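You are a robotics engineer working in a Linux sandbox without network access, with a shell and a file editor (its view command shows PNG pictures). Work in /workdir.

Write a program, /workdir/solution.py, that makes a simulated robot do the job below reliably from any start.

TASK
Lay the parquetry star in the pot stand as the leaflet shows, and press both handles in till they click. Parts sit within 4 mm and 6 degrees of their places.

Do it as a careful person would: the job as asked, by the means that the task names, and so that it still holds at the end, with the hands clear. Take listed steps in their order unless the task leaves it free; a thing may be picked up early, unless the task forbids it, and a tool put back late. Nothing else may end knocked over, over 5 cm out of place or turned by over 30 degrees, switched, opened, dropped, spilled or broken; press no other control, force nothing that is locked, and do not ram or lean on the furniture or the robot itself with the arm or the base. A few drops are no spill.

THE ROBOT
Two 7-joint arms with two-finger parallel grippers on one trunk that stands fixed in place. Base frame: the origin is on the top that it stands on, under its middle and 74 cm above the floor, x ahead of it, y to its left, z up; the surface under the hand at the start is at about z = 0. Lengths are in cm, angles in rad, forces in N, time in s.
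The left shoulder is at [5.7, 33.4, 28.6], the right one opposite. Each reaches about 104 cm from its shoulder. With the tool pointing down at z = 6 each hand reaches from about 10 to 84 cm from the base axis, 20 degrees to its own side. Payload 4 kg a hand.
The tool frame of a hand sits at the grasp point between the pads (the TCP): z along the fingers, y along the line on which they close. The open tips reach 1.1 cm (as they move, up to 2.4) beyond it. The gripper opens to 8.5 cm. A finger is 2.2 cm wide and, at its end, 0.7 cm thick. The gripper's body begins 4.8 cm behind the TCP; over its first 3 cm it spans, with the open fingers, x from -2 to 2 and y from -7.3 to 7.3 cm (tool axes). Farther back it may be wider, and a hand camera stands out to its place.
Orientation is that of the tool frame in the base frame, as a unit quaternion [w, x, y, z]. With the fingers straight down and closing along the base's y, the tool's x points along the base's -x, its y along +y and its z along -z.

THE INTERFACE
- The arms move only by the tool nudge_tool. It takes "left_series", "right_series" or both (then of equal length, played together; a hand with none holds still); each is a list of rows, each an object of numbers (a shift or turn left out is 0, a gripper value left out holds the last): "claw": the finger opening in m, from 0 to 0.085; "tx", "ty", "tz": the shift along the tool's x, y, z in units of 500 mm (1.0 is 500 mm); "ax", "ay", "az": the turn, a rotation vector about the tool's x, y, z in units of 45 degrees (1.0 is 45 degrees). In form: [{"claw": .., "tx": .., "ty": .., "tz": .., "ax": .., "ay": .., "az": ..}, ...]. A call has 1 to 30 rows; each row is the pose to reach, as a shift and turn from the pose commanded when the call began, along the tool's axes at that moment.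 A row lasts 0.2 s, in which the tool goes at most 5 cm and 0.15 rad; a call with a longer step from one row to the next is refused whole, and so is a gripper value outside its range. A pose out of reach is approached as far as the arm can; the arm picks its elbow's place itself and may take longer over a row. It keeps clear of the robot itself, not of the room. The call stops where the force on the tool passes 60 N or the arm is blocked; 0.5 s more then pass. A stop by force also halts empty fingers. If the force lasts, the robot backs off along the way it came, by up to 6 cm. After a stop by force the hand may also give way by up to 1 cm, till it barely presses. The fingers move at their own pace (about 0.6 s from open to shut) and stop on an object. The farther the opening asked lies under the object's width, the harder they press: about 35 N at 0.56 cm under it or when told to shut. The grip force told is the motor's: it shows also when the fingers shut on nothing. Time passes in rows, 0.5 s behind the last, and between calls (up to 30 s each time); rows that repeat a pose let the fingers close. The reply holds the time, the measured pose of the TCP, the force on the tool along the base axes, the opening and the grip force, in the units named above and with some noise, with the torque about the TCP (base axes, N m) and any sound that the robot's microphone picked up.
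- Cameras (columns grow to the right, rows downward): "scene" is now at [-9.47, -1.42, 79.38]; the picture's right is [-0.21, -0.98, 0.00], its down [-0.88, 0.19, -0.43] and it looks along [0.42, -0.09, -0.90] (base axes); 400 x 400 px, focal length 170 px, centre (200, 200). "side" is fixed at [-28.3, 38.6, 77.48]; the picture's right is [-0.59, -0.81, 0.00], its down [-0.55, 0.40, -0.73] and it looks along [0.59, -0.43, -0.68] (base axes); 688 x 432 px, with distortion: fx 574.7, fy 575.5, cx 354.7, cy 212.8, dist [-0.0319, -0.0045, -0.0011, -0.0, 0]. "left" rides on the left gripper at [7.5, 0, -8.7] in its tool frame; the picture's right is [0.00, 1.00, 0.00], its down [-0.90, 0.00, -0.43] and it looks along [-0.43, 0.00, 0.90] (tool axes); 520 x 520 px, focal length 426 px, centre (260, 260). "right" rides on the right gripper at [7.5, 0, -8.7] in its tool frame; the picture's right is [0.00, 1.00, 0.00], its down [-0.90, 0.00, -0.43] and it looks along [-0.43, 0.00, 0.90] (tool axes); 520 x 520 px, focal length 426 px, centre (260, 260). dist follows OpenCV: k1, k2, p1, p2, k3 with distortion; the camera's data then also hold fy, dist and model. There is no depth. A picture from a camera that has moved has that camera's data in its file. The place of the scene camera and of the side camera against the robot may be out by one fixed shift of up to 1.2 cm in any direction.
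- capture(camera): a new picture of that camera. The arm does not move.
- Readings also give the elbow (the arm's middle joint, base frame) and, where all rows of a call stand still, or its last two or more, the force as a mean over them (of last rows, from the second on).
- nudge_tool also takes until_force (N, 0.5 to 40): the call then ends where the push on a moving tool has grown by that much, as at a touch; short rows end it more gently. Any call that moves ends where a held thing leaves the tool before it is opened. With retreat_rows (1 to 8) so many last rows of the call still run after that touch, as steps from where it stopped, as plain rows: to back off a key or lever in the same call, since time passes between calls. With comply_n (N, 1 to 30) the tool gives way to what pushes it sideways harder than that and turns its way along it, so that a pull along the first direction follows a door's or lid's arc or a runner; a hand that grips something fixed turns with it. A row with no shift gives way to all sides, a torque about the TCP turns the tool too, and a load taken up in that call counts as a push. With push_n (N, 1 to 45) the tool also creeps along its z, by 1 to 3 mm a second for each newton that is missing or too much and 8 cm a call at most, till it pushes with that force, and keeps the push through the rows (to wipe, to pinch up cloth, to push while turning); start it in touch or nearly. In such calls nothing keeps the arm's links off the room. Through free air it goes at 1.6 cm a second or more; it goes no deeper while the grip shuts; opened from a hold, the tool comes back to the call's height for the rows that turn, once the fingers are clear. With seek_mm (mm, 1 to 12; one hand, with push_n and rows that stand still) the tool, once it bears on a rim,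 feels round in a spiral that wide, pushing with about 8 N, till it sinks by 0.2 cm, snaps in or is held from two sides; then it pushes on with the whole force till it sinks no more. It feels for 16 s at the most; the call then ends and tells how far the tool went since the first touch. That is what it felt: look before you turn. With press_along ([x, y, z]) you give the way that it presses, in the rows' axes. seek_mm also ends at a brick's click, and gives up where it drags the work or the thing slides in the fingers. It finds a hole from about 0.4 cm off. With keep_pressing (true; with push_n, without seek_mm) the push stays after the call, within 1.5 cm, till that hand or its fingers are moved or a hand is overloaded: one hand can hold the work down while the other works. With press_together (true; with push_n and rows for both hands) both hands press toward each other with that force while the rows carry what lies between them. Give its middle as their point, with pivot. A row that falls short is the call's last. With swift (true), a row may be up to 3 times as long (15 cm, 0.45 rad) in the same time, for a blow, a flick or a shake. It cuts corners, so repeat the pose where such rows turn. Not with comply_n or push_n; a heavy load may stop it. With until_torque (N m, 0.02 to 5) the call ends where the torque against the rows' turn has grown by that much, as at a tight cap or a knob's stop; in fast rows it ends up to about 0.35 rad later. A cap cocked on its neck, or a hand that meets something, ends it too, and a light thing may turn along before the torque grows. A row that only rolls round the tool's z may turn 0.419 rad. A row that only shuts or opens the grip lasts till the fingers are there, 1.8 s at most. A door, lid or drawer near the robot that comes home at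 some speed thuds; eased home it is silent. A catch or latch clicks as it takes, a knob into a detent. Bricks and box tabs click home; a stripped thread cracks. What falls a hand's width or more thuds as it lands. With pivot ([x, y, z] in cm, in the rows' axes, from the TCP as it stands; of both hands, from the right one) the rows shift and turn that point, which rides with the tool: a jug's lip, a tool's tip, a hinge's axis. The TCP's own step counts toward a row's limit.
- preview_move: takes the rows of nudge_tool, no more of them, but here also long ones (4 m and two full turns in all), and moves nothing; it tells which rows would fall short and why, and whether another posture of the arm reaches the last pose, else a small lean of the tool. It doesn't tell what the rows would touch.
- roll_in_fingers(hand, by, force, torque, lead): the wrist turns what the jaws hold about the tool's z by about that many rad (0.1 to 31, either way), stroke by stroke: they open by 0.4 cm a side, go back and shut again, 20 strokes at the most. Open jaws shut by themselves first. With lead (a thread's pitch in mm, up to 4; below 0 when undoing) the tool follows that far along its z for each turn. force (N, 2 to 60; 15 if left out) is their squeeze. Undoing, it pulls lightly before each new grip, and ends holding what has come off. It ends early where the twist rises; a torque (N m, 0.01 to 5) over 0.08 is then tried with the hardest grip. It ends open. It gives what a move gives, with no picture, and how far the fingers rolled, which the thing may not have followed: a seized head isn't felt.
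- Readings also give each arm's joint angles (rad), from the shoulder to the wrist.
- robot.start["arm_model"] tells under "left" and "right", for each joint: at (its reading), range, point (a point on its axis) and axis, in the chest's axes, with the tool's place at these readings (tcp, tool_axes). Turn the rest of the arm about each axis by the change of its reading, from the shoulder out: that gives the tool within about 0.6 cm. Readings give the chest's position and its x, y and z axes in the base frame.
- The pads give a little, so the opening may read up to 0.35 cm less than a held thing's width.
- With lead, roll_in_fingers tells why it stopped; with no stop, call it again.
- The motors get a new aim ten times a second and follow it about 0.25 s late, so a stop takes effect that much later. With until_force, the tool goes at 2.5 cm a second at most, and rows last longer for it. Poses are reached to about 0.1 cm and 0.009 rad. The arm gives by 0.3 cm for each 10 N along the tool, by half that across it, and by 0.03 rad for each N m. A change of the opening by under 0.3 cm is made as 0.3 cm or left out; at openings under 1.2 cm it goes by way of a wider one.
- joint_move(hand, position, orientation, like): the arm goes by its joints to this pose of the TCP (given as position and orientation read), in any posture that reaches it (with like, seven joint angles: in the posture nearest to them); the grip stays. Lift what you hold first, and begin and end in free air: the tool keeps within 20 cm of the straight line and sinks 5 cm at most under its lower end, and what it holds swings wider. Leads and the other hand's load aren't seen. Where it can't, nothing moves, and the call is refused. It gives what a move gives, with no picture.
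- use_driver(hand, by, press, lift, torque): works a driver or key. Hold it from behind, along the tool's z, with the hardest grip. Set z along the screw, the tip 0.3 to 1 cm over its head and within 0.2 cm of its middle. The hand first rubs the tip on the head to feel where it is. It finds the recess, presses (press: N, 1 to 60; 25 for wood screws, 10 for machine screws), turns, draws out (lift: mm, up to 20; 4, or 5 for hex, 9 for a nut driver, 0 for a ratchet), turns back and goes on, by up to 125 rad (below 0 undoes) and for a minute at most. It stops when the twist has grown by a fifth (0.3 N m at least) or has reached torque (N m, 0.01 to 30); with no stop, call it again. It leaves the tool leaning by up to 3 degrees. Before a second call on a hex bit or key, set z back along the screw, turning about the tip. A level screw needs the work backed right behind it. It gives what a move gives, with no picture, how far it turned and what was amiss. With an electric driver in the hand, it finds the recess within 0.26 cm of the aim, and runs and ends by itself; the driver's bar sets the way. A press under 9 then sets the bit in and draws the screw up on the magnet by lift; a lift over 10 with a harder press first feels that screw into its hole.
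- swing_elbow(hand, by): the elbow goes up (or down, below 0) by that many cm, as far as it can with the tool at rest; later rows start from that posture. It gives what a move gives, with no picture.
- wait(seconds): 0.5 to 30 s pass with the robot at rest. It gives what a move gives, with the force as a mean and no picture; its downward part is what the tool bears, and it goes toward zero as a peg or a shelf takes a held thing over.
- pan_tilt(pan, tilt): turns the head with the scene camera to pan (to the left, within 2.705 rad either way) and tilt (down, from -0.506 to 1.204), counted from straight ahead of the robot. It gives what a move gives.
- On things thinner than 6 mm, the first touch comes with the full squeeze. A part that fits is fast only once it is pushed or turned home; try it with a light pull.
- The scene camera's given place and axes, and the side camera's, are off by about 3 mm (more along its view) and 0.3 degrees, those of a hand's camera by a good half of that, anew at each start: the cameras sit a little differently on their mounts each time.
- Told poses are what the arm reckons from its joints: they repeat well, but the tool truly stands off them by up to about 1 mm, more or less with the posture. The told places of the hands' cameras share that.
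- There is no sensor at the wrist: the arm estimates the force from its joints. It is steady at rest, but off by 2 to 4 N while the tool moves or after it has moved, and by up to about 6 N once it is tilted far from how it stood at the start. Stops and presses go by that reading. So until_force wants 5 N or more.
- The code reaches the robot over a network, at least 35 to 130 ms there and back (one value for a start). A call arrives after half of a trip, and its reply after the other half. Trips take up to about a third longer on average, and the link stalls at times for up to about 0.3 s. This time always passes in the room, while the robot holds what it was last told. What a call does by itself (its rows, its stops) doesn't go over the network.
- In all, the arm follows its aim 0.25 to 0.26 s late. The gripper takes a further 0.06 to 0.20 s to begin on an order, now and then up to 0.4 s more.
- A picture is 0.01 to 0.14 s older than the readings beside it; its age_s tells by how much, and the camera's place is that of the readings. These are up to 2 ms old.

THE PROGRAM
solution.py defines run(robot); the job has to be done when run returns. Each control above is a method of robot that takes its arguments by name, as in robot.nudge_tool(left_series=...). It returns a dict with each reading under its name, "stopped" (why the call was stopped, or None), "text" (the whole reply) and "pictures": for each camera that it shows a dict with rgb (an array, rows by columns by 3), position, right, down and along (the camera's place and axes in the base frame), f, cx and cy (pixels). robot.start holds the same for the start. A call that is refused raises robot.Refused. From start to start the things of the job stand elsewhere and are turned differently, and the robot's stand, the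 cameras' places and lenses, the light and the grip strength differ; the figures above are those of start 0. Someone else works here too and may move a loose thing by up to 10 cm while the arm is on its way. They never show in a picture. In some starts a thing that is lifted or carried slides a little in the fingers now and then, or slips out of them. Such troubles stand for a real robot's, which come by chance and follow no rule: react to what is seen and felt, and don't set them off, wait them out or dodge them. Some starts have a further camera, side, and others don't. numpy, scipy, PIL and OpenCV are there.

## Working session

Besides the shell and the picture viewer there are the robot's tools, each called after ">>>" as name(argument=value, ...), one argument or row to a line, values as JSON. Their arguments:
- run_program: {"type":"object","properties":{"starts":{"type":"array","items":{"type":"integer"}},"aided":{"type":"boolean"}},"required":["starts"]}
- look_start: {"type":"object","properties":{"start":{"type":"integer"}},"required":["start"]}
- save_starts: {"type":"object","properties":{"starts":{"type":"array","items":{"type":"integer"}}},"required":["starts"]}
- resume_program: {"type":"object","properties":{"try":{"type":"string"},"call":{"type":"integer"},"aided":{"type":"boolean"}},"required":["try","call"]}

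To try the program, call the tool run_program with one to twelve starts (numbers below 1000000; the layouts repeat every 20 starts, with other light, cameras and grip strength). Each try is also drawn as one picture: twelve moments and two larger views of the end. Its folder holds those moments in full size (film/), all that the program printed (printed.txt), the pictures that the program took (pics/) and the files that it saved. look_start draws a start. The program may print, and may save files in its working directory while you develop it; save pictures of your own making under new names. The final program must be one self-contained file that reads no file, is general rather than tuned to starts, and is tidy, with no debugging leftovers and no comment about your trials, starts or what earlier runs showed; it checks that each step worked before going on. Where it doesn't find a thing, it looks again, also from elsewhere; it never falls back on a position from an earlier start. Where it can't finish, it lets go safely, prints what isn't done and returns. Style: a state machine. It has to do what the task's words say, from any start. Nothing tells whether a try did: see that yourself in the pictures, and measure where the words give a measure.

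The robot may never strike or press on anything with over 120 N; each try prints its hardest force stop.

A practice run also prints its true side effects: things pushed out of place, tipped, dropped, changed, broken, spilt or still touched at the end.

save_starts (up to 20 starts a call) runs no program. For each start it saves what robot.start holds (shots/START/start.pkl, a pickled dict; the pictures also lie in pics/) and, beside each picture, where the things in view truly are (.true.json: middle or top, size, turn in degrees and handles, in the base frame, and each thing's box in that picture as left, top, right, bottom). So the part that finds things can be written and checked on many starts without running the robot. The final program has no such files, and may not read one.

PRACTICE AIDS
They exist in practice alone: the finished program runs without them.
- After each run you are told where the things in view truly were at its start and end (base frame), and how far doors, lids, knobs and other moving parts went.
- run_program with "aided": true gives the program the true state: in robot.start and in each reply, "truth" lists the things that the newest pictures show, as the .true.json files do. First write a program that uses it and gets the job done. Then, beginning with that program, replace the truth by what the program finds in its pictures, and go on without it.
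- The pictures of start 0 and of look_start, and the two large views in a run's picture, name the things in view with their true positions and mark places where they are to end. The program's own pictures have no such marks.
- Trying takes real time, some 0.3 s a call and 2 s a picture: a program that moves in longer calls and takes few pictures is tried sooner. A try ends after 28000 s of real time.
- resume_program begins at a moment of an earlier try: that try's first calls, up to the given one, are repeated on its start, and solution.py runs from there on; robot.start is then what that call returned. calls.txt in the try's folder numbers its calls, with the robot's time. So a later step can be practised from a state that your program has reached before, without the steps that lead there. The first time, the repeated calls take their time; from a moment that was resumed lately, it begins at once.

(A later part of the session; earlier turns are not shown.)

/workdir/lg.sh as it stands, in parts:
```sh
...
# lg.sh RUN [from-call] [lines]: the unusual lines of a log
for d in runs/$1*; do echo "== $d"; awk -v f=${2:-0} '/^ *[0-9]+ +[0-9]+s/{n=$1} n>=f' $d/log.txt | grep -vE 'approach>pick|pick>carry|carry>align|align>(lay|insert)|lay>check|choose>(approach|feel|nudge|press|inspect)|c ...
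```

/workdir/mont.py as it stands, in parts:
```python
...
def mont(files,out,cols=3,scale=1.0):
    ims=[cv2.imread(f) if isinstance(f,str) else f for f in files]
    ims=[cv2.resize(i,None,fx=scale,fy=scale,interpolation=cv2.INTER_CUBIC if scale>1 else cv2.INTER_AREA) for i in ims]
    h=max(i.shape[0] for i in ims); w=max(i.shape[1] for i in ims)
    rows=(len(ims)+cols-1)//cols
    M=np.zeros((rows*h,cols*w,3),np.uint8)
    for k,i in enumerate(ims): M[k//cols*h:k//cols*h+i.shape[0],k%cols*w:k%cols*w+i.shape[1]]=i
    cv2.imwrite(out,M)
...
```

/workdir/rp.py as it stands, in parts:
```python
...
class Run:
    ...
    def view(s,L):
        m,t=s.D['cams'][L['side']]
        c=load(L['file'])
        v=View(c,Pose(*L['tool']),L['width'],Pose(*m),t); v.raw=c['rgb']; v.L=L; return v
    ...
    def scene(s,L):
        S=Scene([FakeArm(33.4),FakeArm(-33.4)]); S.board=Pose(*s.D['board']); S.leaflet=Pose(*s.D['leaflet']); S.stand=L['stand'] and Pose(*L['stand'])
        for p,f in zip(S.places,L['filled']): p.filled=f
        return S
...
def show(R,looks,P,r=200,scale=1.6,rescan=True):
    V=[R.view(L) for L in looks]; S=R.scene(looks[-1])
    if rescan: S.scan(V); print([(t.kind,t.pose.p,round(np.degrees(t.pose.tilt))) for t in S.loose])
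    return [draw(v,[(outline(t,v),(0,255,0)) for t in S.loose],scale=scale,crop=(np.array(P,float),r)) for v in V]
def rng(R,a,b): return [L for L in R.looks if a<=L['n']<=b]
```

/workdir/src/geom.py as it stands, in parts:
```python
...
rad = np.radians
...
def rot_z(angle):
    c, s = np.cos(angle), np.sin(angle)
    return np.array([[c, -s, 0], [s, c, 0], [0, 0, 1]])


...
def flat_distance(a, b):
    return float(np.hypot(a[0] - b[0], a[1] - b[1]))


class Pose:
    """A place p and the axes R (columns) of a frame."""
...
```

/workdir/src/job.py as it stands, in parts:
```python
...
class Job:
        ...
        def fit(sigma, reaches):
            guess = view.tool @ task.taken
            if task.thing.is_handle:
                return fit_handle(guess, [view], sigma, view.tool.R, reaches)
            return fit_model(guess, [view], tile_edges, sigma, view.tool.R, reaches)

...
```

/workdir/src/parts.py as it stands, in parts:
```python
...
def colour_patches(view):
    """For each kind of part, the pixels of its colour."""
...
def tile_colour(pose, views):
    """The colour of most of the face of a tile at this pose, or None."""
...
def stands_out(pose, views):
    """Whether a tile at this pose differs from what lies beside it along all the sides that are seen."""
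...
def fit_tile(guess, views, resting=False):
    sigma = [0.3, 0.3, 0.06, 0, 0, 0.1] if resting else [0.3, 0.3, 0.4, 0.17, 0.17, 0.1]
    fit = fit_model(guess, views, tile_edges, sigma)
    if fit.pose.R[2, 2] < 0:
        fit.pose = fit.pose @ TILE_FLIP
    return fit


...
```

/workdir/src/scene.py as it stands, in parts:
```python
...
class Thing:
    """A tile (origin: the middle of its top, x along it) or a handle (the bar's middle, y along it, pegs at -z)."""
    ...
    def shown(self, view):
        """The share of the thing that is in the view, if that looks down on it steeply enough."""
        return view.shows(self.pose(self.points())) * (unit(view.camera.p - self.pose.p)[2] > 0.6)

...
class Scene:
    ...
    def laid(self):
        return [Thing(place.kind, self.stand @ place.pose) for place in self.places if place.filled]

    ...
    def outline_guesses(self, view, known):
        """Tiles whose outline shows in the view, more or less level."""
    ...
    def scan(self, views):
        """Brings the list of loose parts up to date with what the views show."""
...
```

>>> run_program(
  starts=[557,526,546,566,577,554],
  aided=true,
)

```text
start 557: the program ran to its end; ended at 1046 s after 629 calls; force stops 0; side effects: none; picture: runs/035_start557/film.png
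truly, at the start (base frame, cm): cream diamond middle [35.2, 38.2, 0.7], turned -178.0 degrees; black diamond middle [22.7, 25.7, 1.6], turned 32.0 degrees; cream diamond middle [23.2, -23.7, 1.6], turned -14.0 degrees; black diamond middle [32.0, -17.1, 1.6], turned 24.0 degrees; cream diamond middle [40.8, 16.5, 1.6], turned -8.0 degrees; black diamond middle [43.0, -24.0, 1.6], turned -92.0 degrees; red diamond middle [32.0, 17.1, 1.6], turned 24.0 degrees; red diamond middle [17.9, 3.7, 1.4], turned -79.0 degrees; red diamond middle [42.5, 24.7, 1.6], turned 156.0 degrees; red diamond middle [23.2, -16.5, 1.6], turned -14.0 degrees; red diamond middle [40.8, -16.5, 1.6], turned -8.0 degrees; red diamond middle [32.0, -24.3, 1.6], turned 24.0 degrees; bar handle middle [32.0, 31.2, 3.5], turned -90.0 degrees; bar handle middle [31.5, -36.3, 0.9], turned -89.0 degrees; pot stand middle [32.0, 0.0, 1.8], turned -90.0 degrees; parquetry project board middle [32.0, 0.0, 1.2], turned -90.0 degrees
truly, at the end (base frame, cm): cream diamond middle [32.0, -3.6, 2.6], turned 90.0 degrees; black diamond middle [28.2, 5.3, 2.9], turned 32.0 degrees; cream diamond middle [28.8, 1.7, 2.6], turned -29.0 degrees; black diamond middle [35.1, -1.8, 2.6], turned -31.0 degrees; cream diamond middle [35.2, 1.8, 2.6], turned 30.0 degrees; black diamond middle [31.8, 3.8, 2.6], turned -90.0 degrees; red diamond middle [32.0, 17.1, 1.6], turned 24.0 degrees; red diamond middle [17.9, 3.7, 1.3], turned -79.0 degrees; red diamond middle [42.5, 24.7, 1.6], turned 156.0 degrees; red diamond middle [23.2, -16.5, 1.6], turned -14.0 degrees; red diamond middle [40.8, -16.5, 1.6], turned -8.0 degrees; red diamond middle [32.0, -24.3, 1.6], turned 24.0 degrees; bar handle middle [32.0,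 31.2, 3.5], turned -90.0 degrees; bar handle middle [31.5, -36.4, 0.9], turned -89.0 degrees
Not done: 1 black not in place; 6 red not in place; 2 handle not in place
1046s sim 922s real {'retract': 1, 'survey': 8, 'approach': 9, 'pick': 7, 'lay': 5, 'feel': 8, 'slide': 3, 'lost': 1, 'search': 2, 'inspect': 8, 'shove': 7}

start 526: the program ran to its end; ended at 1132 s after 731 calls; force stops 0; side effects: none; picture: runs/035_start526/film.png
truly, at the start (base frame, cm): cream diamond middle [31.4, 27.6, 0.7], turned -83.0 degrees; black diamond middle [18.2, 1.5, 1.6], turned -14.0 degrees; cream diamond middle [18.2, -38.7, 1.6], turned -14.0 degrees; black diamond middle [27.0, -32.1, 1.6], turned 24.0 degrees; cream diamond middle [38.3, 2.0, 1.6], turned 127.0 degrees; black diamond middle [35.8, -38.7, 1.6], turned -8.0 degrees; red diamond middle [27.0, 2.1, 1.6], turned 24.0 degrees; red diamond middle [18.2, 8.7, 1.6], turned -14.0 degrees; red diamond middle [38.3, 18.2, 1.6], turned 174.0 degrees; red diamond middle [18.2, -31.5, 1.6], turned -14.0 degrees; red diamond middle [35.8, -31.5, 1.6], turned -8.0 degrees; red diamond middle [27.0, -39.3, 1.6], turned 24.0 degrees; bar handle middle [45.0, 11.3, 0.6], turned -106.0 degrees; bar handle middle [29.7, -52.7, 0.9], turned -56.0 degrees; parquetry leaflet middle [54.5, -15.0, 13.3], turned -90.0 degrees; pot stand middle [27.0, -15.0, 1.8], turned -90.0 degrees
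truly, at the end (base frame, cm): cream diamond middle [23.7, -13.2, 2.6], turned 150.0 degrees; black diamond middle [26.9, -11.5, 2.6], turned -90.0 degrees; cream diamond middle [26.9, -18.6, 2.6], turned -90.0 degrees; black diamond middle [23.8, -16.7, 2.6], turned 30.0 degrees; cream diamond middle [30.1, -13.1, 2.6], turned 30.0 degrees; black diamond middle [30.1, -16.7, 2.6], turned -30.0 degrees; red diamond middle [23.8, -20.5, 2.6], turned -30.0 degrees; red diamond middle [30.1, -9.6, 2.6], turned -30.0 degrees; red diamond middle [20.7, -15.1, 2.6], turned 90.0 degrees; red diamond middle [23.9, -9.6, 2.6], turned -150.0 degrees; red diamond middle [33.2, -15.1, 2.6], turned 90.0 degrees; red diamond middle [30.1, -20.5, 2.6], turned 29.0 degrees; bar handle middle [27.0, -24.8, 3.8], turned 90.0 degrees; bar handle middle [27.0, -5.2, 3.8], turned 90.0 degrees
The star is laid and both handles have clicked.
1132s sim 985s real {'retract': 1, 'survey': 2, 'approach': 17, 'pick': 17, 'lay': 12, 'feel': 13, 'put_aside': 2, 'search': 1, 'inspect': 3, 'insert': 2, 'press': 2}

start 546: the program ran to its end; ended at 258 s after 261 calls; force stops 0; side effects: none; picture: runs/035_start546/film.png
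truly, at the start (base frame, cm): cream diamond middle [31.4, 27.6, 0.7], turned -83.0 degrees; black diamond middle [18.2, 1.5, 1.6], turned -14.0 degrees; cream diamond middle [18.2, -38.7, 1.6], turned -14.0 degrees; black diamond middle [27.0, -32.1, 1.6], turned 24.0 degrees; cream diamond middle [38.3, 2.0, 1.6], turned 127.0 degrees; black diamond middle [35.8, -38.7, 1.6], turned -8.0 degrees; red diamond middle [27.0, 2.1, 1.6], turned 24.0 degrees; red diamond middle [18.2, 8.7, 1.6], turned -14.0 degrees; red diamond middle [38.3, 18.2, 1.6], turned 174.0 degrees; red diamond middle [18.2, -31.5, 1.6], turned -14.0 degrees; red diamond middle [35.8, -31.5, 1.6], turned -8.0 degrees; red diamond middle [27.0, -39.3, 1.6], turned 24.0 degrees; bar handle middle [45.0, 11.3, 0.6], turned -106.0 degrees; bar handle middle [29.7, -52.7, 0.9], turned -56.0 degrees; parquetry leaflet middle [54.5, -15.0, 13.3], turned -90.0 degrees; pot stand middle [27.0, -15.0, 1.8], turned -90.0 degrees
truly, at the end (base frame, cm): cream diamond middle [23.8, -13.3, 2.6], turned 149.0 degrees; black diamond middle [18.2, 1.5, 1.6], turned -14.0 degrees; cream diamond middle [18.2, -38.7, 1.6], turned -14.0 degrees; black diamond middle [27.0, -32.1, 1.6], turned 24.0 degrees; cream diamond middle [30.2, -13.1, 2.6], turned 30.0 degrees; black diamond middle [35.8, -38.7, 1.6], turned -8.0 degrees; red diamond middle [27.0, 2.1, 1.6], turned 24.0 degrees; red diamond middle [18.2, 8.7, 1.6], turned -14.0 degrees; red diamond middle [38.3, 18.2, 1.6], turned 174.0 degrees; red diamond middle [18.2, -31.5, 1.6], turned -14.0 degrees; red diamond middle [35.8, -31.5, 1.6], turned -8.0 degrees; red diamond middle [27.0, -39.3, 1.6], turned 24.0 degrees; bar handle middle [45.0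, 11.3, 0.6], turned -106.0 degrees; bar handle middle [29.7, -52.7, 0.9], turned -56.0 degrees; pot stand middle [27.0, -15.0, 1.8], turned -90.0 degrees; parquetry project board middle [27.0, -15.0, 1.2], turned -90.0 degrees
Not done: 1 cream not in place; 3 black not in place; 6 red not in place; 2 handle not in place
233s sim 296s real {'retract': 1, 'survey': 8, 'approach': 8, 'pick': 3, 'search': 2, 'lay': 2, 'feel': 2, 'refuse': 4}

start 566: the program ran to its end; ended at 1191 s after 787 calls; force stops 0; side effects: none; picture: runs/035_start566/film.png
truly, at the start (base frame, cm): cream diamond middle [31.4, 27.6, 0.7], turned -83.0 degrees; black diamond middle [18.2, 1.5, 1.6], turned -14.0 degrees; cream diamond middle [18.2, -38.7, 1.6], turned -14.0 degrees; black diamond middle [27.0, -32.1, 1.6], turned 24.0 degrees; cream diamond middle [38.3, 2.0, 1.6], turned 127.0 degrees; black diamond middle [35.8, -38.7, 1.6], turned -8.0 degrees; red diamond middle [27.0, 2.1, 1.6], turned 24.0 degrees; red diamond middle [18.2, 8.7, 1.6], turned -14.0 degrees; red diamond middle [38.3, 18.2, 1.6], turned 174.0 degrees; red diamond middle [18.2, -31.5, 1.6], turned -14.0 degrees; red diamond middle [35.8, -31.5, 1.6], turned -8.0 degrees; red diamond middle [27.0, -39.3, 1.6], turned 24.0 degrees; bar handle middle [45.0, 11.3, 0.6], turned -106.0 degrees; bar handle middle [29.7, -52.7, 0.9], turned -56.0 degrees; parquetry leaflet middle [54.5, -15.0, 13.3], turned -90.0 degrees; pot stand middle [27.0, -15.0, 1.8], turned -90.0 degrees
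truly, at the end (base frame, cm): cream diamond middle [23.9, -13.2, 2.6], turned 150.0 degrees; black diamond middle [27.0, -11.4, 2.6], turned -90.0 degrees; cream diamond middle [27.0, -18.6, 2.6], turned -90.0 degrees; black diamond middle [23.8, -16.8, 2.6], turned 30.0 degrees; cream diamond middle [30.1, -13.2, 2.6], turned 30.0 degrees; black diamond middle [30.1, -16.8, 2.6], turned -30.0 degrees; red diamond middle [23.9, -20.4, 2.6], turned -30.0 degrees; red diamond middle [30.1, -9.6, 2.6], turned -31.0 degrees; red diamond middle [20.7, -15.0, 2.6], turned 90.0 degrees; red diamond middle [24.0, -9.5, 2.6], turned -149.0 degrees; red diamond middle [33.3, -15.0, 2.6], turned 90.0 degrees; red diamond middle [30.2, -20.4, 2.6], turned 30.0 degrees; bar handle middle [27.0, -24.8, 3.8], turned 90.0 degrees; bar handle middle [27.0, -5.2, 3.8], turned 90.0 degrees
The star is laid and both handles have clicked.
1191s sim 1024s real {'retract': 1, 'survey': 1, 'approach': 17, 'pick': 17, 'lay': 12, 'feel': 15, 'lost': 1, 'search': 1, 'inspect': 4, 'slide': 3, 'put_aside': 2, 'insert': 2, 'press': 2}

start 577: the program ran to its end; ended at 879 s after 650 calls; force stops 0; side effects: none; picture: runs/035_start577/film.png
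truly, at the start (base frame, cm): cream diamond middle [35.2, 38.2, 0.7], turned -178.0 degrees; black diamond middle [22.7, 25.7, 1.6], turned 32.0 degrees; cream diamond middle [23.2, -23.7, 1.6], turned -14.0 degrees; black diamond middle [32.0, -17.1, 1.6], turned 24.0 degrees; cream diamond middle [40.8, 16.5, 1.6], turned -8.0 degrees; black diamond middle [43.0, -24.0, 1.6], turned -92.0 degrees; red diamond middle [32.0, 17.1, 1.6], turned 24.0 degrees; red diamond middle [17.9, 3.7, 1.4], turned -79.0 degrees; red diamond middle [42.5, 24.7, 1.6], turned 156.0 degrees; red diamond middle [23.2, -16.5, 1.6], turned -14.0 degrees; red diamond middle [40.8, -16.5, 1.6], turned -8.0 degrees; red diamond middle [32.0, -24.3, 1.6], turned 24.0 degrees; bar handle middle [32.0, 31.2, 3.5], turned -90.0 degrees; bar handle middle [31.5, -36.3, 0.9], turned -89.0 degrees; pot stand middle [32.0, 0.0, 1.8], turned -90.0 degrees; parquetry project board middle [32.0, 0.0, 1.2], turned -90.0 degrees
truly, at the end (base frame, cm): cream diamond middle [32.0, -3.6, 2.6], turned 90.0 degrees; black diamond middle [28.9, -1.8, 2.6], turned 30.0 degrees; cream diamond middle [28.8, 1.9, 2.6], turned -30.0 degrees; black diamond middle [35.1, -1.8, 2.6], turned -30.0 degrees; cream diamond middle [35.1, 1.9, 2.6], turned 30.0 degrees; black diamond middle [31.9, 3.7, 2.6], turned -90.0 degrees; red diamond middle [35.1, 5.5, 2.6], turned -30.0 degrees; red diamond middle [25.7, 0.0, 2.6], turned -90.0 degrees; red diamond middle [28.8, -5.3, 2.6], turned 150.0 degrees; red diamond middle [35.1, -5.5, 2.6], turned 30.0 degrees; red diamond middle [28.9, 5.5, 2.6], turned 30.0 degrees; red diamond middle [38.1, 0.1, 2.6], turned 90.0 degrees; bar handle middle [32.0, 9.8,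 3.8], turned -90.0 degrees; bar handle middle [32.0, -9.8, 3.8], turned 90.0 degrees
The star is laid and both handles have clicked.
879s sim 758s real {'retract': 1, 'survey': 1, 'approach': 15, 'pick': 15, 'lay': 12, 'feel': 14, 'slide': 2, 'put_aside': 1, 'inspect': 2, 'insert': 2, 'press': 2}

start 554: the program ran to its end; ended at 1307 s after 815 calls; force stops 0; side effects: none; picture: runs/035_start554/film.png
truly, at the start (base frame, cm): cream diamond middle [35.9, 27.1, 1.2], turned 73.0 degrees; black diamond middle [27.9, 8.0, 1.6], turned 101.0 degrees; cream diamond middle [23.2, -33.7, 1.6], turned -14.0 degrees; black diamond middle [32.0, -27.1, 1.6], turned 24.0 degrees; cream diamond middle [45.1, 6.2, 1.6], turned 90.0 degrees; black diamond middle [45.0, -35.4, 1.6], turned -11.0 degrees; red diamond middle [46.0, 14.4, 1.4], turned -89.0 degrees; red diamond middle [26.1, 16.4, 1.6], turned 13.0 degrees; red diamond middle [38.0, 14.6, 1.6], turned -164.0 degrees; red diamond middle [23.2, -26.5, 1.6], turned -14.0 degrees; red diamond middle [40.8, -26.5, 1.6], turned -8.0 degrees; red diamond middle [32.0, -34.3, 1.6], turned 24.0 degrees; bar handle middle [32.0, 21.2, 3.5], turned -90.0 degrees; bar handle middle [23.1, -46.1, 1.0], turned -91.0 degrees; parquetry leaflet middle [60.3, -7.0, 13.3], turned -91.0 degrees; pot stand middle [32.0, -10.0, 1.8], turned -90.0 degrees
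truly, at the end (base frame, cm): cream diamond middle [28.9, -8.2, 2.6], turned -30.0 degrees; black diamond middle [35.2, -11.8, 2.6], turned 150.0 degrees; cream diamond middle [35.2, -8.2, 2.6], turned 30.0 degrees; black diamond middle [32.1, -6.4, 2.6], turned 90.0 degrees; cream diamond middle [31.9, -13.8, 2.6], turned 90.0 degrees; black diamond middle [28.9, -11.8, 2.6], turned 30.0 degrees; red diamond middle [37.5, -9.7, 3.9], turned -135.0 degrees; red diamond middle [28.9, -4.6, 2.6], turned 30.0 degrees; red diamond middle [35.1, -4.5, 2.6], turned 150.0 degrees; red diamond middle [25.7, -10.0, 2.6], turned -90.0 degrees; red diamond middle [38.3, -9.9, 2.6], turned 90.0 degrees; red diamond middle [35.1, -15.4, 2.6], turned 30.0 degrees; bar handle middle [32.0, 21.2, 3.5], turned -90.0 degrees; bar handle middle [23.1, -46.1, 1.0], turned -91.0 degrees
Not done: 1 red not in place; 2 handle not in place
1307s sim 1099s real {'retract': 1, 'survey': 8, 'approach': 14, 'pick': 14, 'lay': 10, 'feel': 15, 'search': 5, 'withdraw': 1, 'lost': 3, 'inspect': 3, 'nudge': 1, 'slide': 3}
```

```bash
cd /workdir && f() { awk -v f=$2 '/^ *[0-9]+ +[0-9]+s/{n=$1} n>=f' runs/$1/log.txt | sed -E 's/ cpu .*//; s/hand would fall short: row [0-9, ]*//; s/\(1 is at the shoulder\)//; s/; the commanded pose.*//; s/stopped=stopped in //; s/the force on the tool changed by as much as was asked/touch/' | cut -c1-${4:-170} | head -$3; }; echo 546; f 035_start546 150 42 260; echo 557; f 035_start557 230 22; echo 554; f 035_start554 440 40
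```

```text
546
 153   233s choose>approach cream [ 18.25 -38.69   2.34] right w3.55/4.65 cost 1.4 -> [ 22.   -56.92   1.3 ] 
 153   233s approach>refuse err [0.01 0.03 0.09] yaw -0.1 tilt 4.1/0
    [154] preview 'left (row 2: the arm would meet the other arm; short by 11.0 cm and 0.0 rad; another posture of the arm reaches the last pose)'
    [155] preview 'left (row 2: the arm would meet the other arm; short by 11.0 cm and 0.0 rad; another posture of the arm reaches the last pose)'
    [156] preview 'left (row 2: the arm would meet the other arm; short by 17.8 cm and 0.0 rad; another posture of the arm reaches the last pose)'
 156   233s refuse>choose 
 156   233s choose>approach cream [ 18.25 -38.69   2.34] right w3.55/4.65 cost 2.5 -> [ 22.   -56.92   1.3 ] 
 156   233s approach>refuse err [0.01 0.03 0.09] yaw -0.1 tilt 4.1/0
    [157] preview 'left (row 2: the arm would meet the other arm; short by 11.0 cm and 0.0 rad; another posture of the arm reaches the last pose)'
    [158] preview 'left (row 2: the arm would meet the other arm; short by 11.0 cm and 0.0 rad; another posture of the arm reaches the last pose)'
    [159] preview 'left (row 2: the arm would meet the other arm; short by 17.8 cm and 0.0 rad; another posture of the arm reaches the last pose)'
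 159   233s refuse>choose 
 159   233s choose>approach cream [ 18.25 -38.69   2.34] right w3.55/4.65 cost 2.7 -> [ 22.   -56.92   1.3 ] 
 159   233s approach>refuse err [0.01 0.03 0.09] yaw -0.1 tilt 4.1/0
    [160] preview 'left (row 2: the arm would meet the other arm; short by 11.0 cm and 0.0 rad; another posture of the arm reaches the last pose)'
    [161] preview 'left (row 2: the arm would meet the other arm; short by 11.0 cm and 0.0 rad; another posture of the arm reaches the last pose)'
    [162] preview 'left (row 2: the arm would meet the other arm; short by 17.8 cm and 0.0 rad; another posture of the arm reaches the last pose)'
 162   233s refuse>choose 
 162   233s choose>approach cream [ 18.25 -38.69   2.34] right w4.0/5.1 cost 4.5 -> [ 22.   -56.92   1.3 ] 
 162   233s approach>refuse err [0.01 0.03 0.09] yaw -0.1 tilt 4.1/0
    [163] preview 'left (row 2: the arm would meet the other arm; short by 11.0 cm and 0.0 rad; another posture of the arm reaches the last pose)'
    [164] preview 'left (row 2: the arm would meet the other arm; short by 11.0 cm and 0.0 rad; another posture of the arm reaches the last pose)'
    [165] preview 'left (row 2: the arm would meet the other arm; short by 17.8 cm and 0.0 rad; another posture of the arm reaches the last pose)'
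 165   233s refuse>choose 
 165   233s choose>search 
 165   233s search>survey cream [ 18.25 -38.69   2.34] err [0.01 0.03 0.09] yaw -0.1 tilt 4.1/0
    [166] preview 'left (row 2: the arm would meet the other arm; short by 11.0 cm and 0.0 rad; another posture of the arm reaches the last pose)'
    [167] preview 'left (row 2: the arm would meet the other arm; short by 11.0 cm and 0.0 rad; another posture of the arm reaches the last pose)'
    [168] preview 'left (row 2: the arm would meet the other arm; short by 17.8 cm and 0.0 rad; another posture of the arm reaches the last pose)'
 168   233s survey>survey cream:1 black:3 red:6 handle:2
    [169] preview 'left (row 2: the arm would meet the other arm; short by 12.3 cm and 0.0 rad; another posture of the arm reaches the last pose)'
    [170] preview 'left (row 2: the arm would meet the other arm; short by 12.3 cm and 0.0 rad; another posture of the arm reaches the last pose)'
    [171] preview 'left (row 2: the arm would meet the other arm; short by 19.1 cm and 0.0 rad; another posture of the arm reaches the last pose)'
    [172] preview 'left (row 2: the arm would meet the other arm; short by 12.3 cm and 0.0 rad; another posture of the arm reaches the last pose)'
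    [173] preview 'left (row 2: the arm would meet the other arm; short by 12.3 cm and 0.0 rad; another posture of the arm reaches the last pose)'
    [174] preview 'left (row 2: the arm would meet the other arm; short by 19.1 cm and 0.0 rad; another posture of the arm reaches the last pose)'
    [175] preview 'left (row 2: the arm would meet the other arm; short by 12.3 cm and 0.0 rad; another posture of the arm reaches the last pose)'
    [176] preview 'left (row 2: the arm would meet the other arm; short by 12.3 cm and 0.0 rad; another posture of the arm reaches the last pose)'
    [177] preview 'left (row 2: the arm would meet the other arm; short by 19.1 cm and 0.0 rad; another posture of the arm reaches the last pose)'
    [178] preview 'left (row 2: the arm would meet the other arm; short by 12.3 cm and 0.0 rad; another posture of the arm reaches the last pose)'
    [179] preview 'left (row 2: the arm would meet the other arm; short by 12.3 cm and 0.0 rad; another posture of the arm reaches the last pose)'
    [180] preview 'left (row 2: the arm would meet the other arm; short by 19.1 cm and 0.0 rad; another posture of the arm reaches the last pose)'
557
 231   318s choose>feel 
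 231   326s feel>choose err [ 0.34 -0.24 -0.13] yaw -0.1 tilt 0.0/0
 236   326s choose>slide 
 236   333s slide>check 
 242   340s check>choose err [ 0.23 -0.18 -0.1 ] yaw -0.1 tilt 0.0/0 off [0.06 0.21 0.22] -0.7
 248   340s choose>feel 
 248   348s feel>choose err [ 0.23 -0.18 -0.1 ] yaw -0.1 tilt 0.0/0
 253   348s choose>approach black [22.81 25.8   2.2 ] right w3.55/4.7 cost 0.8 -> 5 
 253   369s approach>pick err [ 0.03 -0.12 -0.01] yaw -1.0 tilt 0.0/0
 264   377s pick>carry 
 271   379s carry>lost 
    [273] nudge_tool row 12 (right hand): the held thing left the tool
 273   380s lost>search 
 274   394s search>inspect black [27.9   4.81  3.81] err [ 0.04 -0.09  0.19] yaw 0.2 tilt 16.9/15
 284   414s inspect>choose DDtDD.........[('black', array([27.85,  4.89,  3.71]))]
 294   414s choose>slide 
 294   435s slide>check 
 301   442s check>choose err [ 0.22  0.02 -0.1 ] yaw -1.1 tilt 0.0/0 off [0.08 0.08 0.23] 1.7
 307   442s choose>feel 
 307   452s feel>choose err [ 0.22  0.02 -0.1 ] yaw -1.1 tilt 0.0/0
 313   452s choose>approach black [27.85  4.89  3.71] right w6.65/7.75 cost 2.3 -> [24.   20.02  2.2 ] 
 313   457s approach>choose err [ 0.11 -0.11 -0.11] yaw 0.4 tilt 11.0/15
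554
 441   695s pick>carry 
 450   698s carry>align 
 452   698s align>lay err [0.05 0.05 0.05] yaw -0.2 tilt 0.8/0 hold [-0.13 -0.    0.02] [0.27 0.7  0.13] stand [31.92 -9.97  2.54] -0.2
 453   705s lay>check  hold [-0.14  0.02 -0.01] [ 0.15  0.28 -0.04] stand [31.85 -9.97  2.5 ] -0.1
 459   713s check>choose err [ 0.21  0.06 -0.01] yaw -0.1 tilt 0.0/0 off [ 0.12 -0.08  0.34] -0.4
 466   713s choose>feel 
 466   721s feel>choose err [ 0.21  0.06 -0.01] yaw -0.1 tilt 0.0/0
 471   721s choose>approach red [26.08 16.44  2.2 ] right w3.55/4.7 cost 0.3 -> 8 
 471   730s approach>pick err [0.01 0.04 0.03] yaw 0.1 tilt 0.0/0
 477   737s pick>carry 
 482   740s carry>align 
 484   740s align>lay err [0.07 0.02 0.08] yaw -0.5 tilt 0.8/0 hold [-0.03  0.   -0.04] [0.32 0.93 0.25] stand [32.   -9.98  2.56] -0.3
 485   750s lay>check  hold [-0.01 -0.01 -0.05] [0.18 0.51 0.18] stand [32.   -9.96  2.57] -0.2
 495   756s check>choose err [ 0.1   0.05 -0.05] yaw -0.0 tilt 0.0/0 off [ 0.05 -0.1   0.26] -0.2
 501   756s choose>feel 
 501   766s feel>choose err [ 0.    0.05 -0.05] yaw -0.0 tilt 0.0/0
 506   766s choose>approach red [46.29 14.47  2.05] right w3.55/4.7 cost 0.6 -> 11 
 506   773s approach>pick err [ 0.01  0.04 -0.01] yaw -0.1 tilt 23.9/23
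 512   782s pick>carry 
 518   785s carry>lost 
    [520] nudge_tool row 13 (right hand): the held thing left the tool
 520   786s lost>search 
 521   800s search>inspect 
 531   818s inspect>choose DDDDDDDDD.....[]
 541   818s choose>approach red [ 23.21 -26.44   2.2 ] left w3.55/4.7 cost 0.7 -> 9 
 541   847s approach>pick err [-0.04 -0.02  0.01] yaw 0.1 tilt 0.0/0
 552   854s pick>carry 
 558   859s carry>align 
 560   859s align>lay err [-0.06 -0.03  0.01] yaw -0.6 tilt 0.8/0 hold [0.04 0.08 0.06] [-0.28  0.89  0.3 ] stand [31.89 -9.93  2.56] 0.1
 561   869s lay>check  hold [0.04 0.08 0.02] [-0.27  0.25  0.5 ] stand [31.88 -9.94  2.57] 0.2
 571   877s check>choose err [-0.07  0.09 -0.09] yaw -0.0 tilt 0.0/0 off [ 0.06 -0.03  0.14] -0.3
 578   877s choose>feel 
 578   884s feel>choose err [-0.07  0.09 -0.09] yaw -0.0 tilt 0.0/0
 583   884s choose>approach red [ 32.01 -34.23   2.2 ] right w3.55/4.7 cost 1.3 -> 11 
 583   904s approach>pick err [0.05 0.06 0.02] yaw -0.0 tilt 0.0/0
 593   916s pick>carry 
 598   919s carry>align 
 600   919s align>lay err [0.07 0.07 0.07] yaw -0.1 tilt 0.7/0 hold [-0.01  0.   -0.07] [0.25 0.35 0.14] stand [32.03 -9.95  2.6 ] -0.1
 601   926s lay>check  hold [-0.01  0.01 -0.05] [0.21 0.41 0.19] stand [32.04 -9.95  2.57] -0.1
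 607   932s check>choose err [-0.01 -0.04 -0.07] yaw 0.1 tilt 0.0/0 off [0.09 0.12 0.17] -2.0
```

```bash
cd /workdir && cat > f.sh <<'E'
#!/bin/sh
awk -v f=$2 '/^ *[0-9]+ +[0-9]+s/{n=$1} n>=f' runs/$1/log.txt | sed -E 's/ cpu .*//; s/hand would fall short: row [0-9, ]*//; s/\(1 is at the shoulder\)//; s/; the commanded pose.*//; s/stopped=stopped in //; s/the force on the tool changed by as much as was asked/touch/; s/ hold \[.*//' | cut -c1-${4:-150} | head -$3
E
chmod +x f.sh; echo 546; ./f.sh 035_start546 105 18 200; echo 557; ./f.sh 035_start557 314 12; echo 554; ./f.sh 035_start554 608 14
```

```text
546
 107   168s choose>approach cream [31.26 27.72  1.3 ] right w3.55/4.7 cost 0.6 -> 2 
 107   176s approach>pick err [-0.07  0.1   0.04] yaw -0.4 tilt 5.1/0
 113   184s pick>carry 
 119   192s carry>align 
 122   192s align>lay err [-0.01  0.04  0.04] yaw 0.6 tilt 0.4/6
 123   199s lay>check 
 131   205s check>choose err [ 0.    0.14 -0.13] yaw 1.1 tilt 0.0/0 off [ 0.   -0.01  0.27] -1.0
 137   205s choose>feel 
 137   212s feel>choose err [ 0.    0.14 -0.13] yaw 1.1 tilt 0.0/0
 142   212s choose>approach cream [ 18.06 -38.64   2.21] left w3.55/4.1 cost 4.8 -> 0 
 142   233s approach>choose err [0.01 0.03 0.09] yaw -0.1 tilt 4.1/0
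 153   233s choose>approach cream [ 18.25 -38.69   2.34] right w3.55/4.65 cost 1.4 -> [ 22.   -56.92   1.3 ] 
 153   233s approach>refuse err [0.01 0.03 0.09] yaw -0.1 tilt 4.1/0
    [154] preview 'left (row 2: the arm would meet the other arm; short by 11.0 cm and 0.0 rad; another posture of the arm reaches the last pose)'
    [155] preview 'left (row 2: the arm would meet the other arm; short by 11.0 cm and 0.0 rad; another posture of the arm reaches the last pose)'
    [156] preview 'left (row 2: the arm would meet the other arm; short by 17.8 cm and 0.0 rad; another posture of the arm reaches the last pose)'
 156   233s refuse>choose 
 156   233s choose>approach cream [ 18.25 -38.69   2.34] right w3.55/4.65 cost 2.5 -> [ 22.   -56.92   1.3 ] 
557
 319   457s choose>shove 
 319   457s shove>survey black [28.12  5.24  3.52] err [ 0.11 -0.11 -0.11] yaw 0.4 tilt 11.0/15
 319   504s survey>inspect cream:0 black:1 red:6 handle:2
 351   534s inspect>choose DDDDD.........[('black', array([28.03,  5.26,  3.68]))]
 361   534s choose>shove 
 361   534s shove>survey black [28.03  5.26  3.68] err [-0.02 -0.06  0.05] yaw 0.2 tilt 14.5/15
 361   584s survey>inspect cream:0 black:1 red:6 handle:2
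 396   620s inspect>choose DDDDD.........[('black', array([28.03,  5.25,  3.72]))]
 407   620s choose>shove 
 407   620s shove>survey black [28.03  5.25  3.72] err [-0.02 -0.07  0.09] yaw 0.4 tilt 15.2/15
 407   670s survey>inspect cream:0 black:1 red:6 handle:2
 441   701s inspect>choose DDDDD.........[('black', array([28.23,  5.25,  3.9 ]))]
554
 613   932s choose>feel 
 613   941s feel>choose err [-0.01 -0.04 -0.07] yaw 0.1 tilt 0.0/0
 618   941s choose>survey 
 618   985s survey>choose cream:0 black:0 red:0 handle:2
 651   985s choose>survey 
 651  1043s survey>choose cream:0 black:0 red:0 handle:2
 685  1043s choose>survey 
 685  1098s survey>choose cream:0 black:1 red:0 handle:2
 716  1098s choose>survey 
 716  1162s survey>choose cream:0 black:1 red:0 handle:2
 747  1162s choose>survey 
 747  1229s survey>choose cream:0 black:1 red:0 handle:2
 778  1229s choose>survey 
 778  1287s survey>choose cream:0 black:1 red:0 handle:2
```

```bash
cd /workdir && python - <<'E'
import cv2, numpy as np
ims=[cv2.imread(f'runs/035_start{s}/film.png')[600:1000] for s in (546,)]
cv2.imwrite('v/a.png',np.vstack(ims))
E
```

```text
(no output)
```

View /workdir/v/a.png

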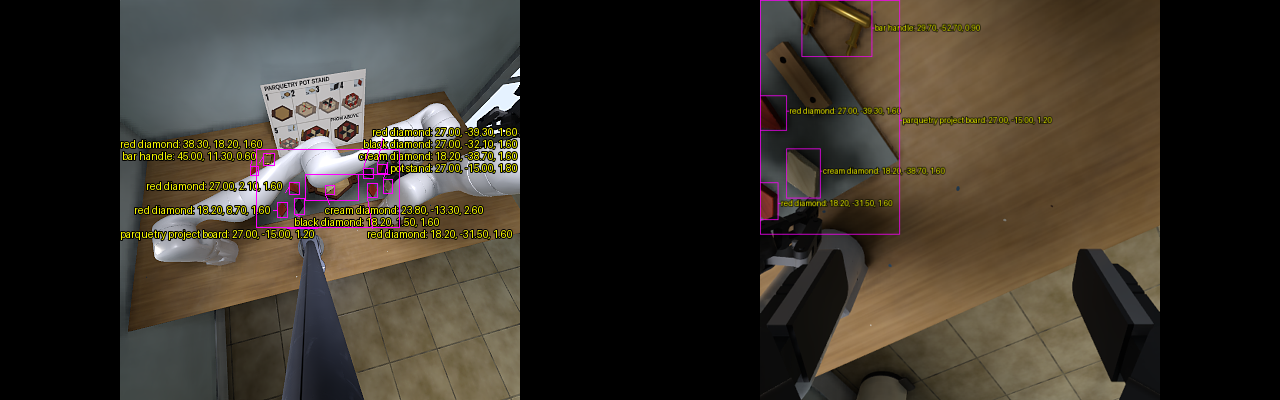

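```bash
cd /workdir && cat > x5.py <<'E'
from rp import *
ims=[]
for name,a,b,P in (('035_start557',351,361,(28.2,5.3,3.3)),('035_start554',531,541,(37.5,-9.7,4.2))):
    R=Run(name); ims+=show(R,rng(R,a+1,b),P,r=170,scale=2.0)
mont(ims,'v/a.png',3)
E
python x5.py
```

```text
[('red', array([ 23.3 , -16.51,   2.19]), 0), ('red', array([32.04, 17.19,  2.2 ]), 0), ('red', array([18.02,  3.59,  2.39]), 21), ('black', array([28.03,  5.26,  3.68]), 15)]
[('red', array([ 23.21, -26.44,   2.2 ]), 0)]
```

View /workdir/v/a.png

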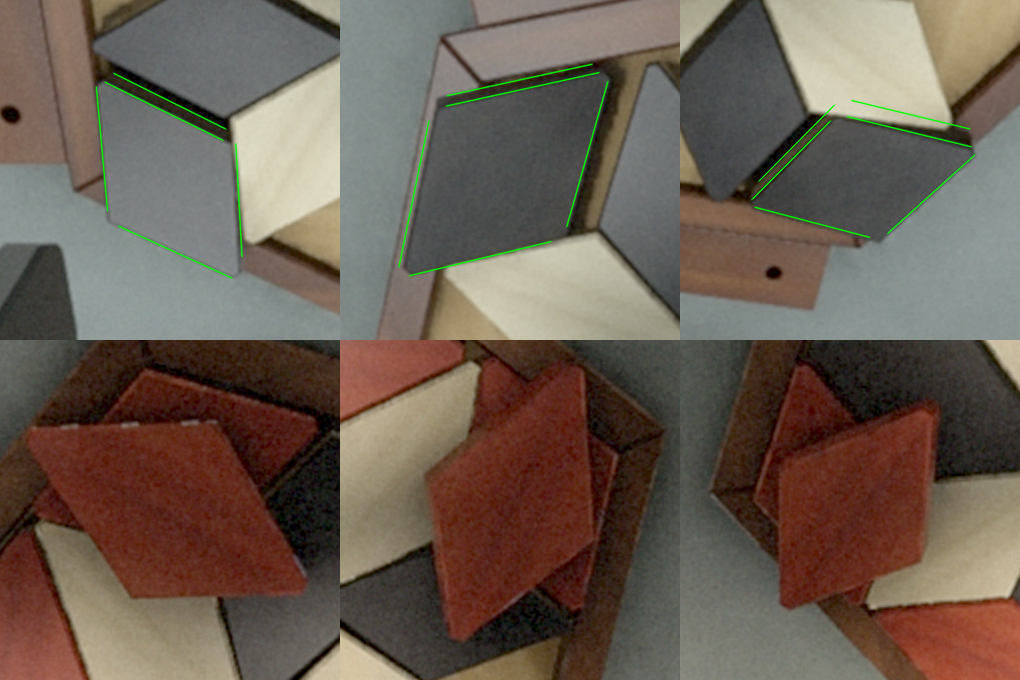

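```bash
cd /workdir && cat > x6.py <<'E'
from rp import *
R=Run('035_start554')
for a,b in ((521,531),(532,541),(619,651)):
    looks=rng(R,a,b); V=[R.view(L) for L in looks]; S=R.scene(looks[-1])
    old=S.rate
    def rate(thing,fit,views,patches):
        r=old(thing,fit,views,patches)
        if flat_distance(thing.pose.p,(37.5,-9.7,0))<2.5: print('  ',thing.kind,thing.pose.p,round(np.degrees(thing.pose.yaw)),round(np.degrees(thing.pose.tilt)),len(views),'m',round(fit.match,2),'r',round(r,2))
        return r
    S.rate=rate
    print(a,[(g.kind,g.pose.p,round(np.degrees(g.pose.yaw))) for v in V for g in S.outline_guesses(v,S.laid()) if flat_distance(g.pose.p,(37.5,-9.7,0))<3])
    S.scan(V)
    T=Thing('red',Pose((37.5,-9.7,4.55),rot_z(rad(-135)))); W=[v for v in V if T.shown(v)>.5]
    f=fit_tile(T.pose,W,resting=True); print(' true',f.pose.p,f.match,f.shown,tile_colour(f.pose,W),stands_out(f.pose,W),old(Thing('red',f.pose),f,W,{v:colour_patches(v) for v in W}))
E
python x6.py; grep -n "def overlap" -A14 src/vision.py
```

```text
521 [('red', array([37.39, -8.32,  4.22]), 30), ('red', array([ 39.  , -11.54,   3.6 ]), 38), ('red', array([39.  , -7.88,  3.6 ]), 142), ('red', array([ 39.57, -11.55,   4.22]), 82), ('red', array([37.24, -9.63,  4.22]), 45)]
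   red [37.45 -9.7   4.61] 46 2 3 m 0.93 r 0.84
   red [37.45 -9.71  4.05] 46 0 3 m 0.92 r 0.73
   red [37.46 -9.68  4.56] 46 0 3 m 0.93 r 0.97
 true [37.46 -9.68  4.58] 0.9275244953665649 1.0 red True 0.9694865708992735
532 [('red', array([37.55, -9.53,  4.22]), 53), ('red', array([ 39.45, -11.81,   3.6 ]), 82), ('red', array([37.63, -9.61,  4.22]), 53), ('red', array([37.63, -8.13,  4.22]), 30), ('red', array([37.56, -9.53,  4.22]), 53)]
   red [37.48 -9.62  4.69] 46 4 3 m 0.86 r 0.72
   red [37.5  -9.7   4.62] 47 0 3 m 0.83 r 0.83
   red [37.48 -9.62  4.69] 46 3 3 m 0.86 r 0.72
   red [37.5  -9.7   4.62] 47 0 3 m 0.83 r 0.84
   red [37.48 -9.62  4.69] 46 3 3 m 0.86 r 0.72
   red [37.5  -9.7   4.61] 47 0 3 m 0.83 r 0.84
 true [37.5  -9.7   4.64] 0.8287894152973985 1.0 red True 0.8329127703918526
619 [('red', array([37.74, -8.06,  4.22]), 23), ('red', array([ 39.55, -11.52,   4.22]), 82), ('red', array([ 39.55, -11.38,   4.22]), 82), ('red', array([37.42, -9.4 ,  4.22]), 45), ('red', array([ 39.56, -11.05,   4.22]), 82)]
   red [ 39.   -11.02   3.27] 89 0 3 m 0.67 r -0.17
   red [ 38.98 -11.17   4.09] 89 6 3 m 0.72 r -0.3
   red [37.42 -9.64  4.4 ] 46 6 3 m 0.89 r 0.61
   red [37.47 -9.62  4.63] 47 6 3 m 0.89 r 0.74
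   red [37.32 -9.69  4.02] 45 0 3 m 0.89 r 0.66
   red [37.43 -9.62  4.48] 46 0 3 m 0.86 r 0.86
   red [ 39.26 -11.28   3.7 ] 85 21 3 m 0.7 r -0.29
   red [ 39.   -11.03   3.27] 89 0 3 m 0.67 r -0.17
 true [37.43 -9.62  4.51] 0.8578731903446829 0.9 red True 0.8654618204826293
60:    def overlap(self, solids, patch, mask=None):
61-        """How well the convex solids cover the patch's pixels about them, and only those."""
62-        outlines = [self.project(solid) for solid in solids]
63-        low, high = (np.clip(end(np.vstack(outlines), axis=0) + rim, 0, patch.shape[::-1]).astype(int)
64-                     for end, rim in ((np.min, -15), (np.max, 15)))
65-        if np.any(high <= low):
66-            return 0.0
67-        window = np.s_[low[1]:high[1], low[0]:high[0]]
68-        covered = np.zeros(patch[window].shape, np.uint8)
69-        for outline in outlines:
70-            cv2.fillConvexPoly(covered, cv2.convexHull(np.clip(outline - low, -3000, 3000).round().astype(np.int32)), 1)
71-        usable = (self.free if mask is None else mask)[window]
72-        return (usable & covered & patch[window]).sum() / max(1, (usable & (covered | patch[window])).sum())
73-
74-    def sample(self, image, uv, mode=cv2.INTER_LINEAR):
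```

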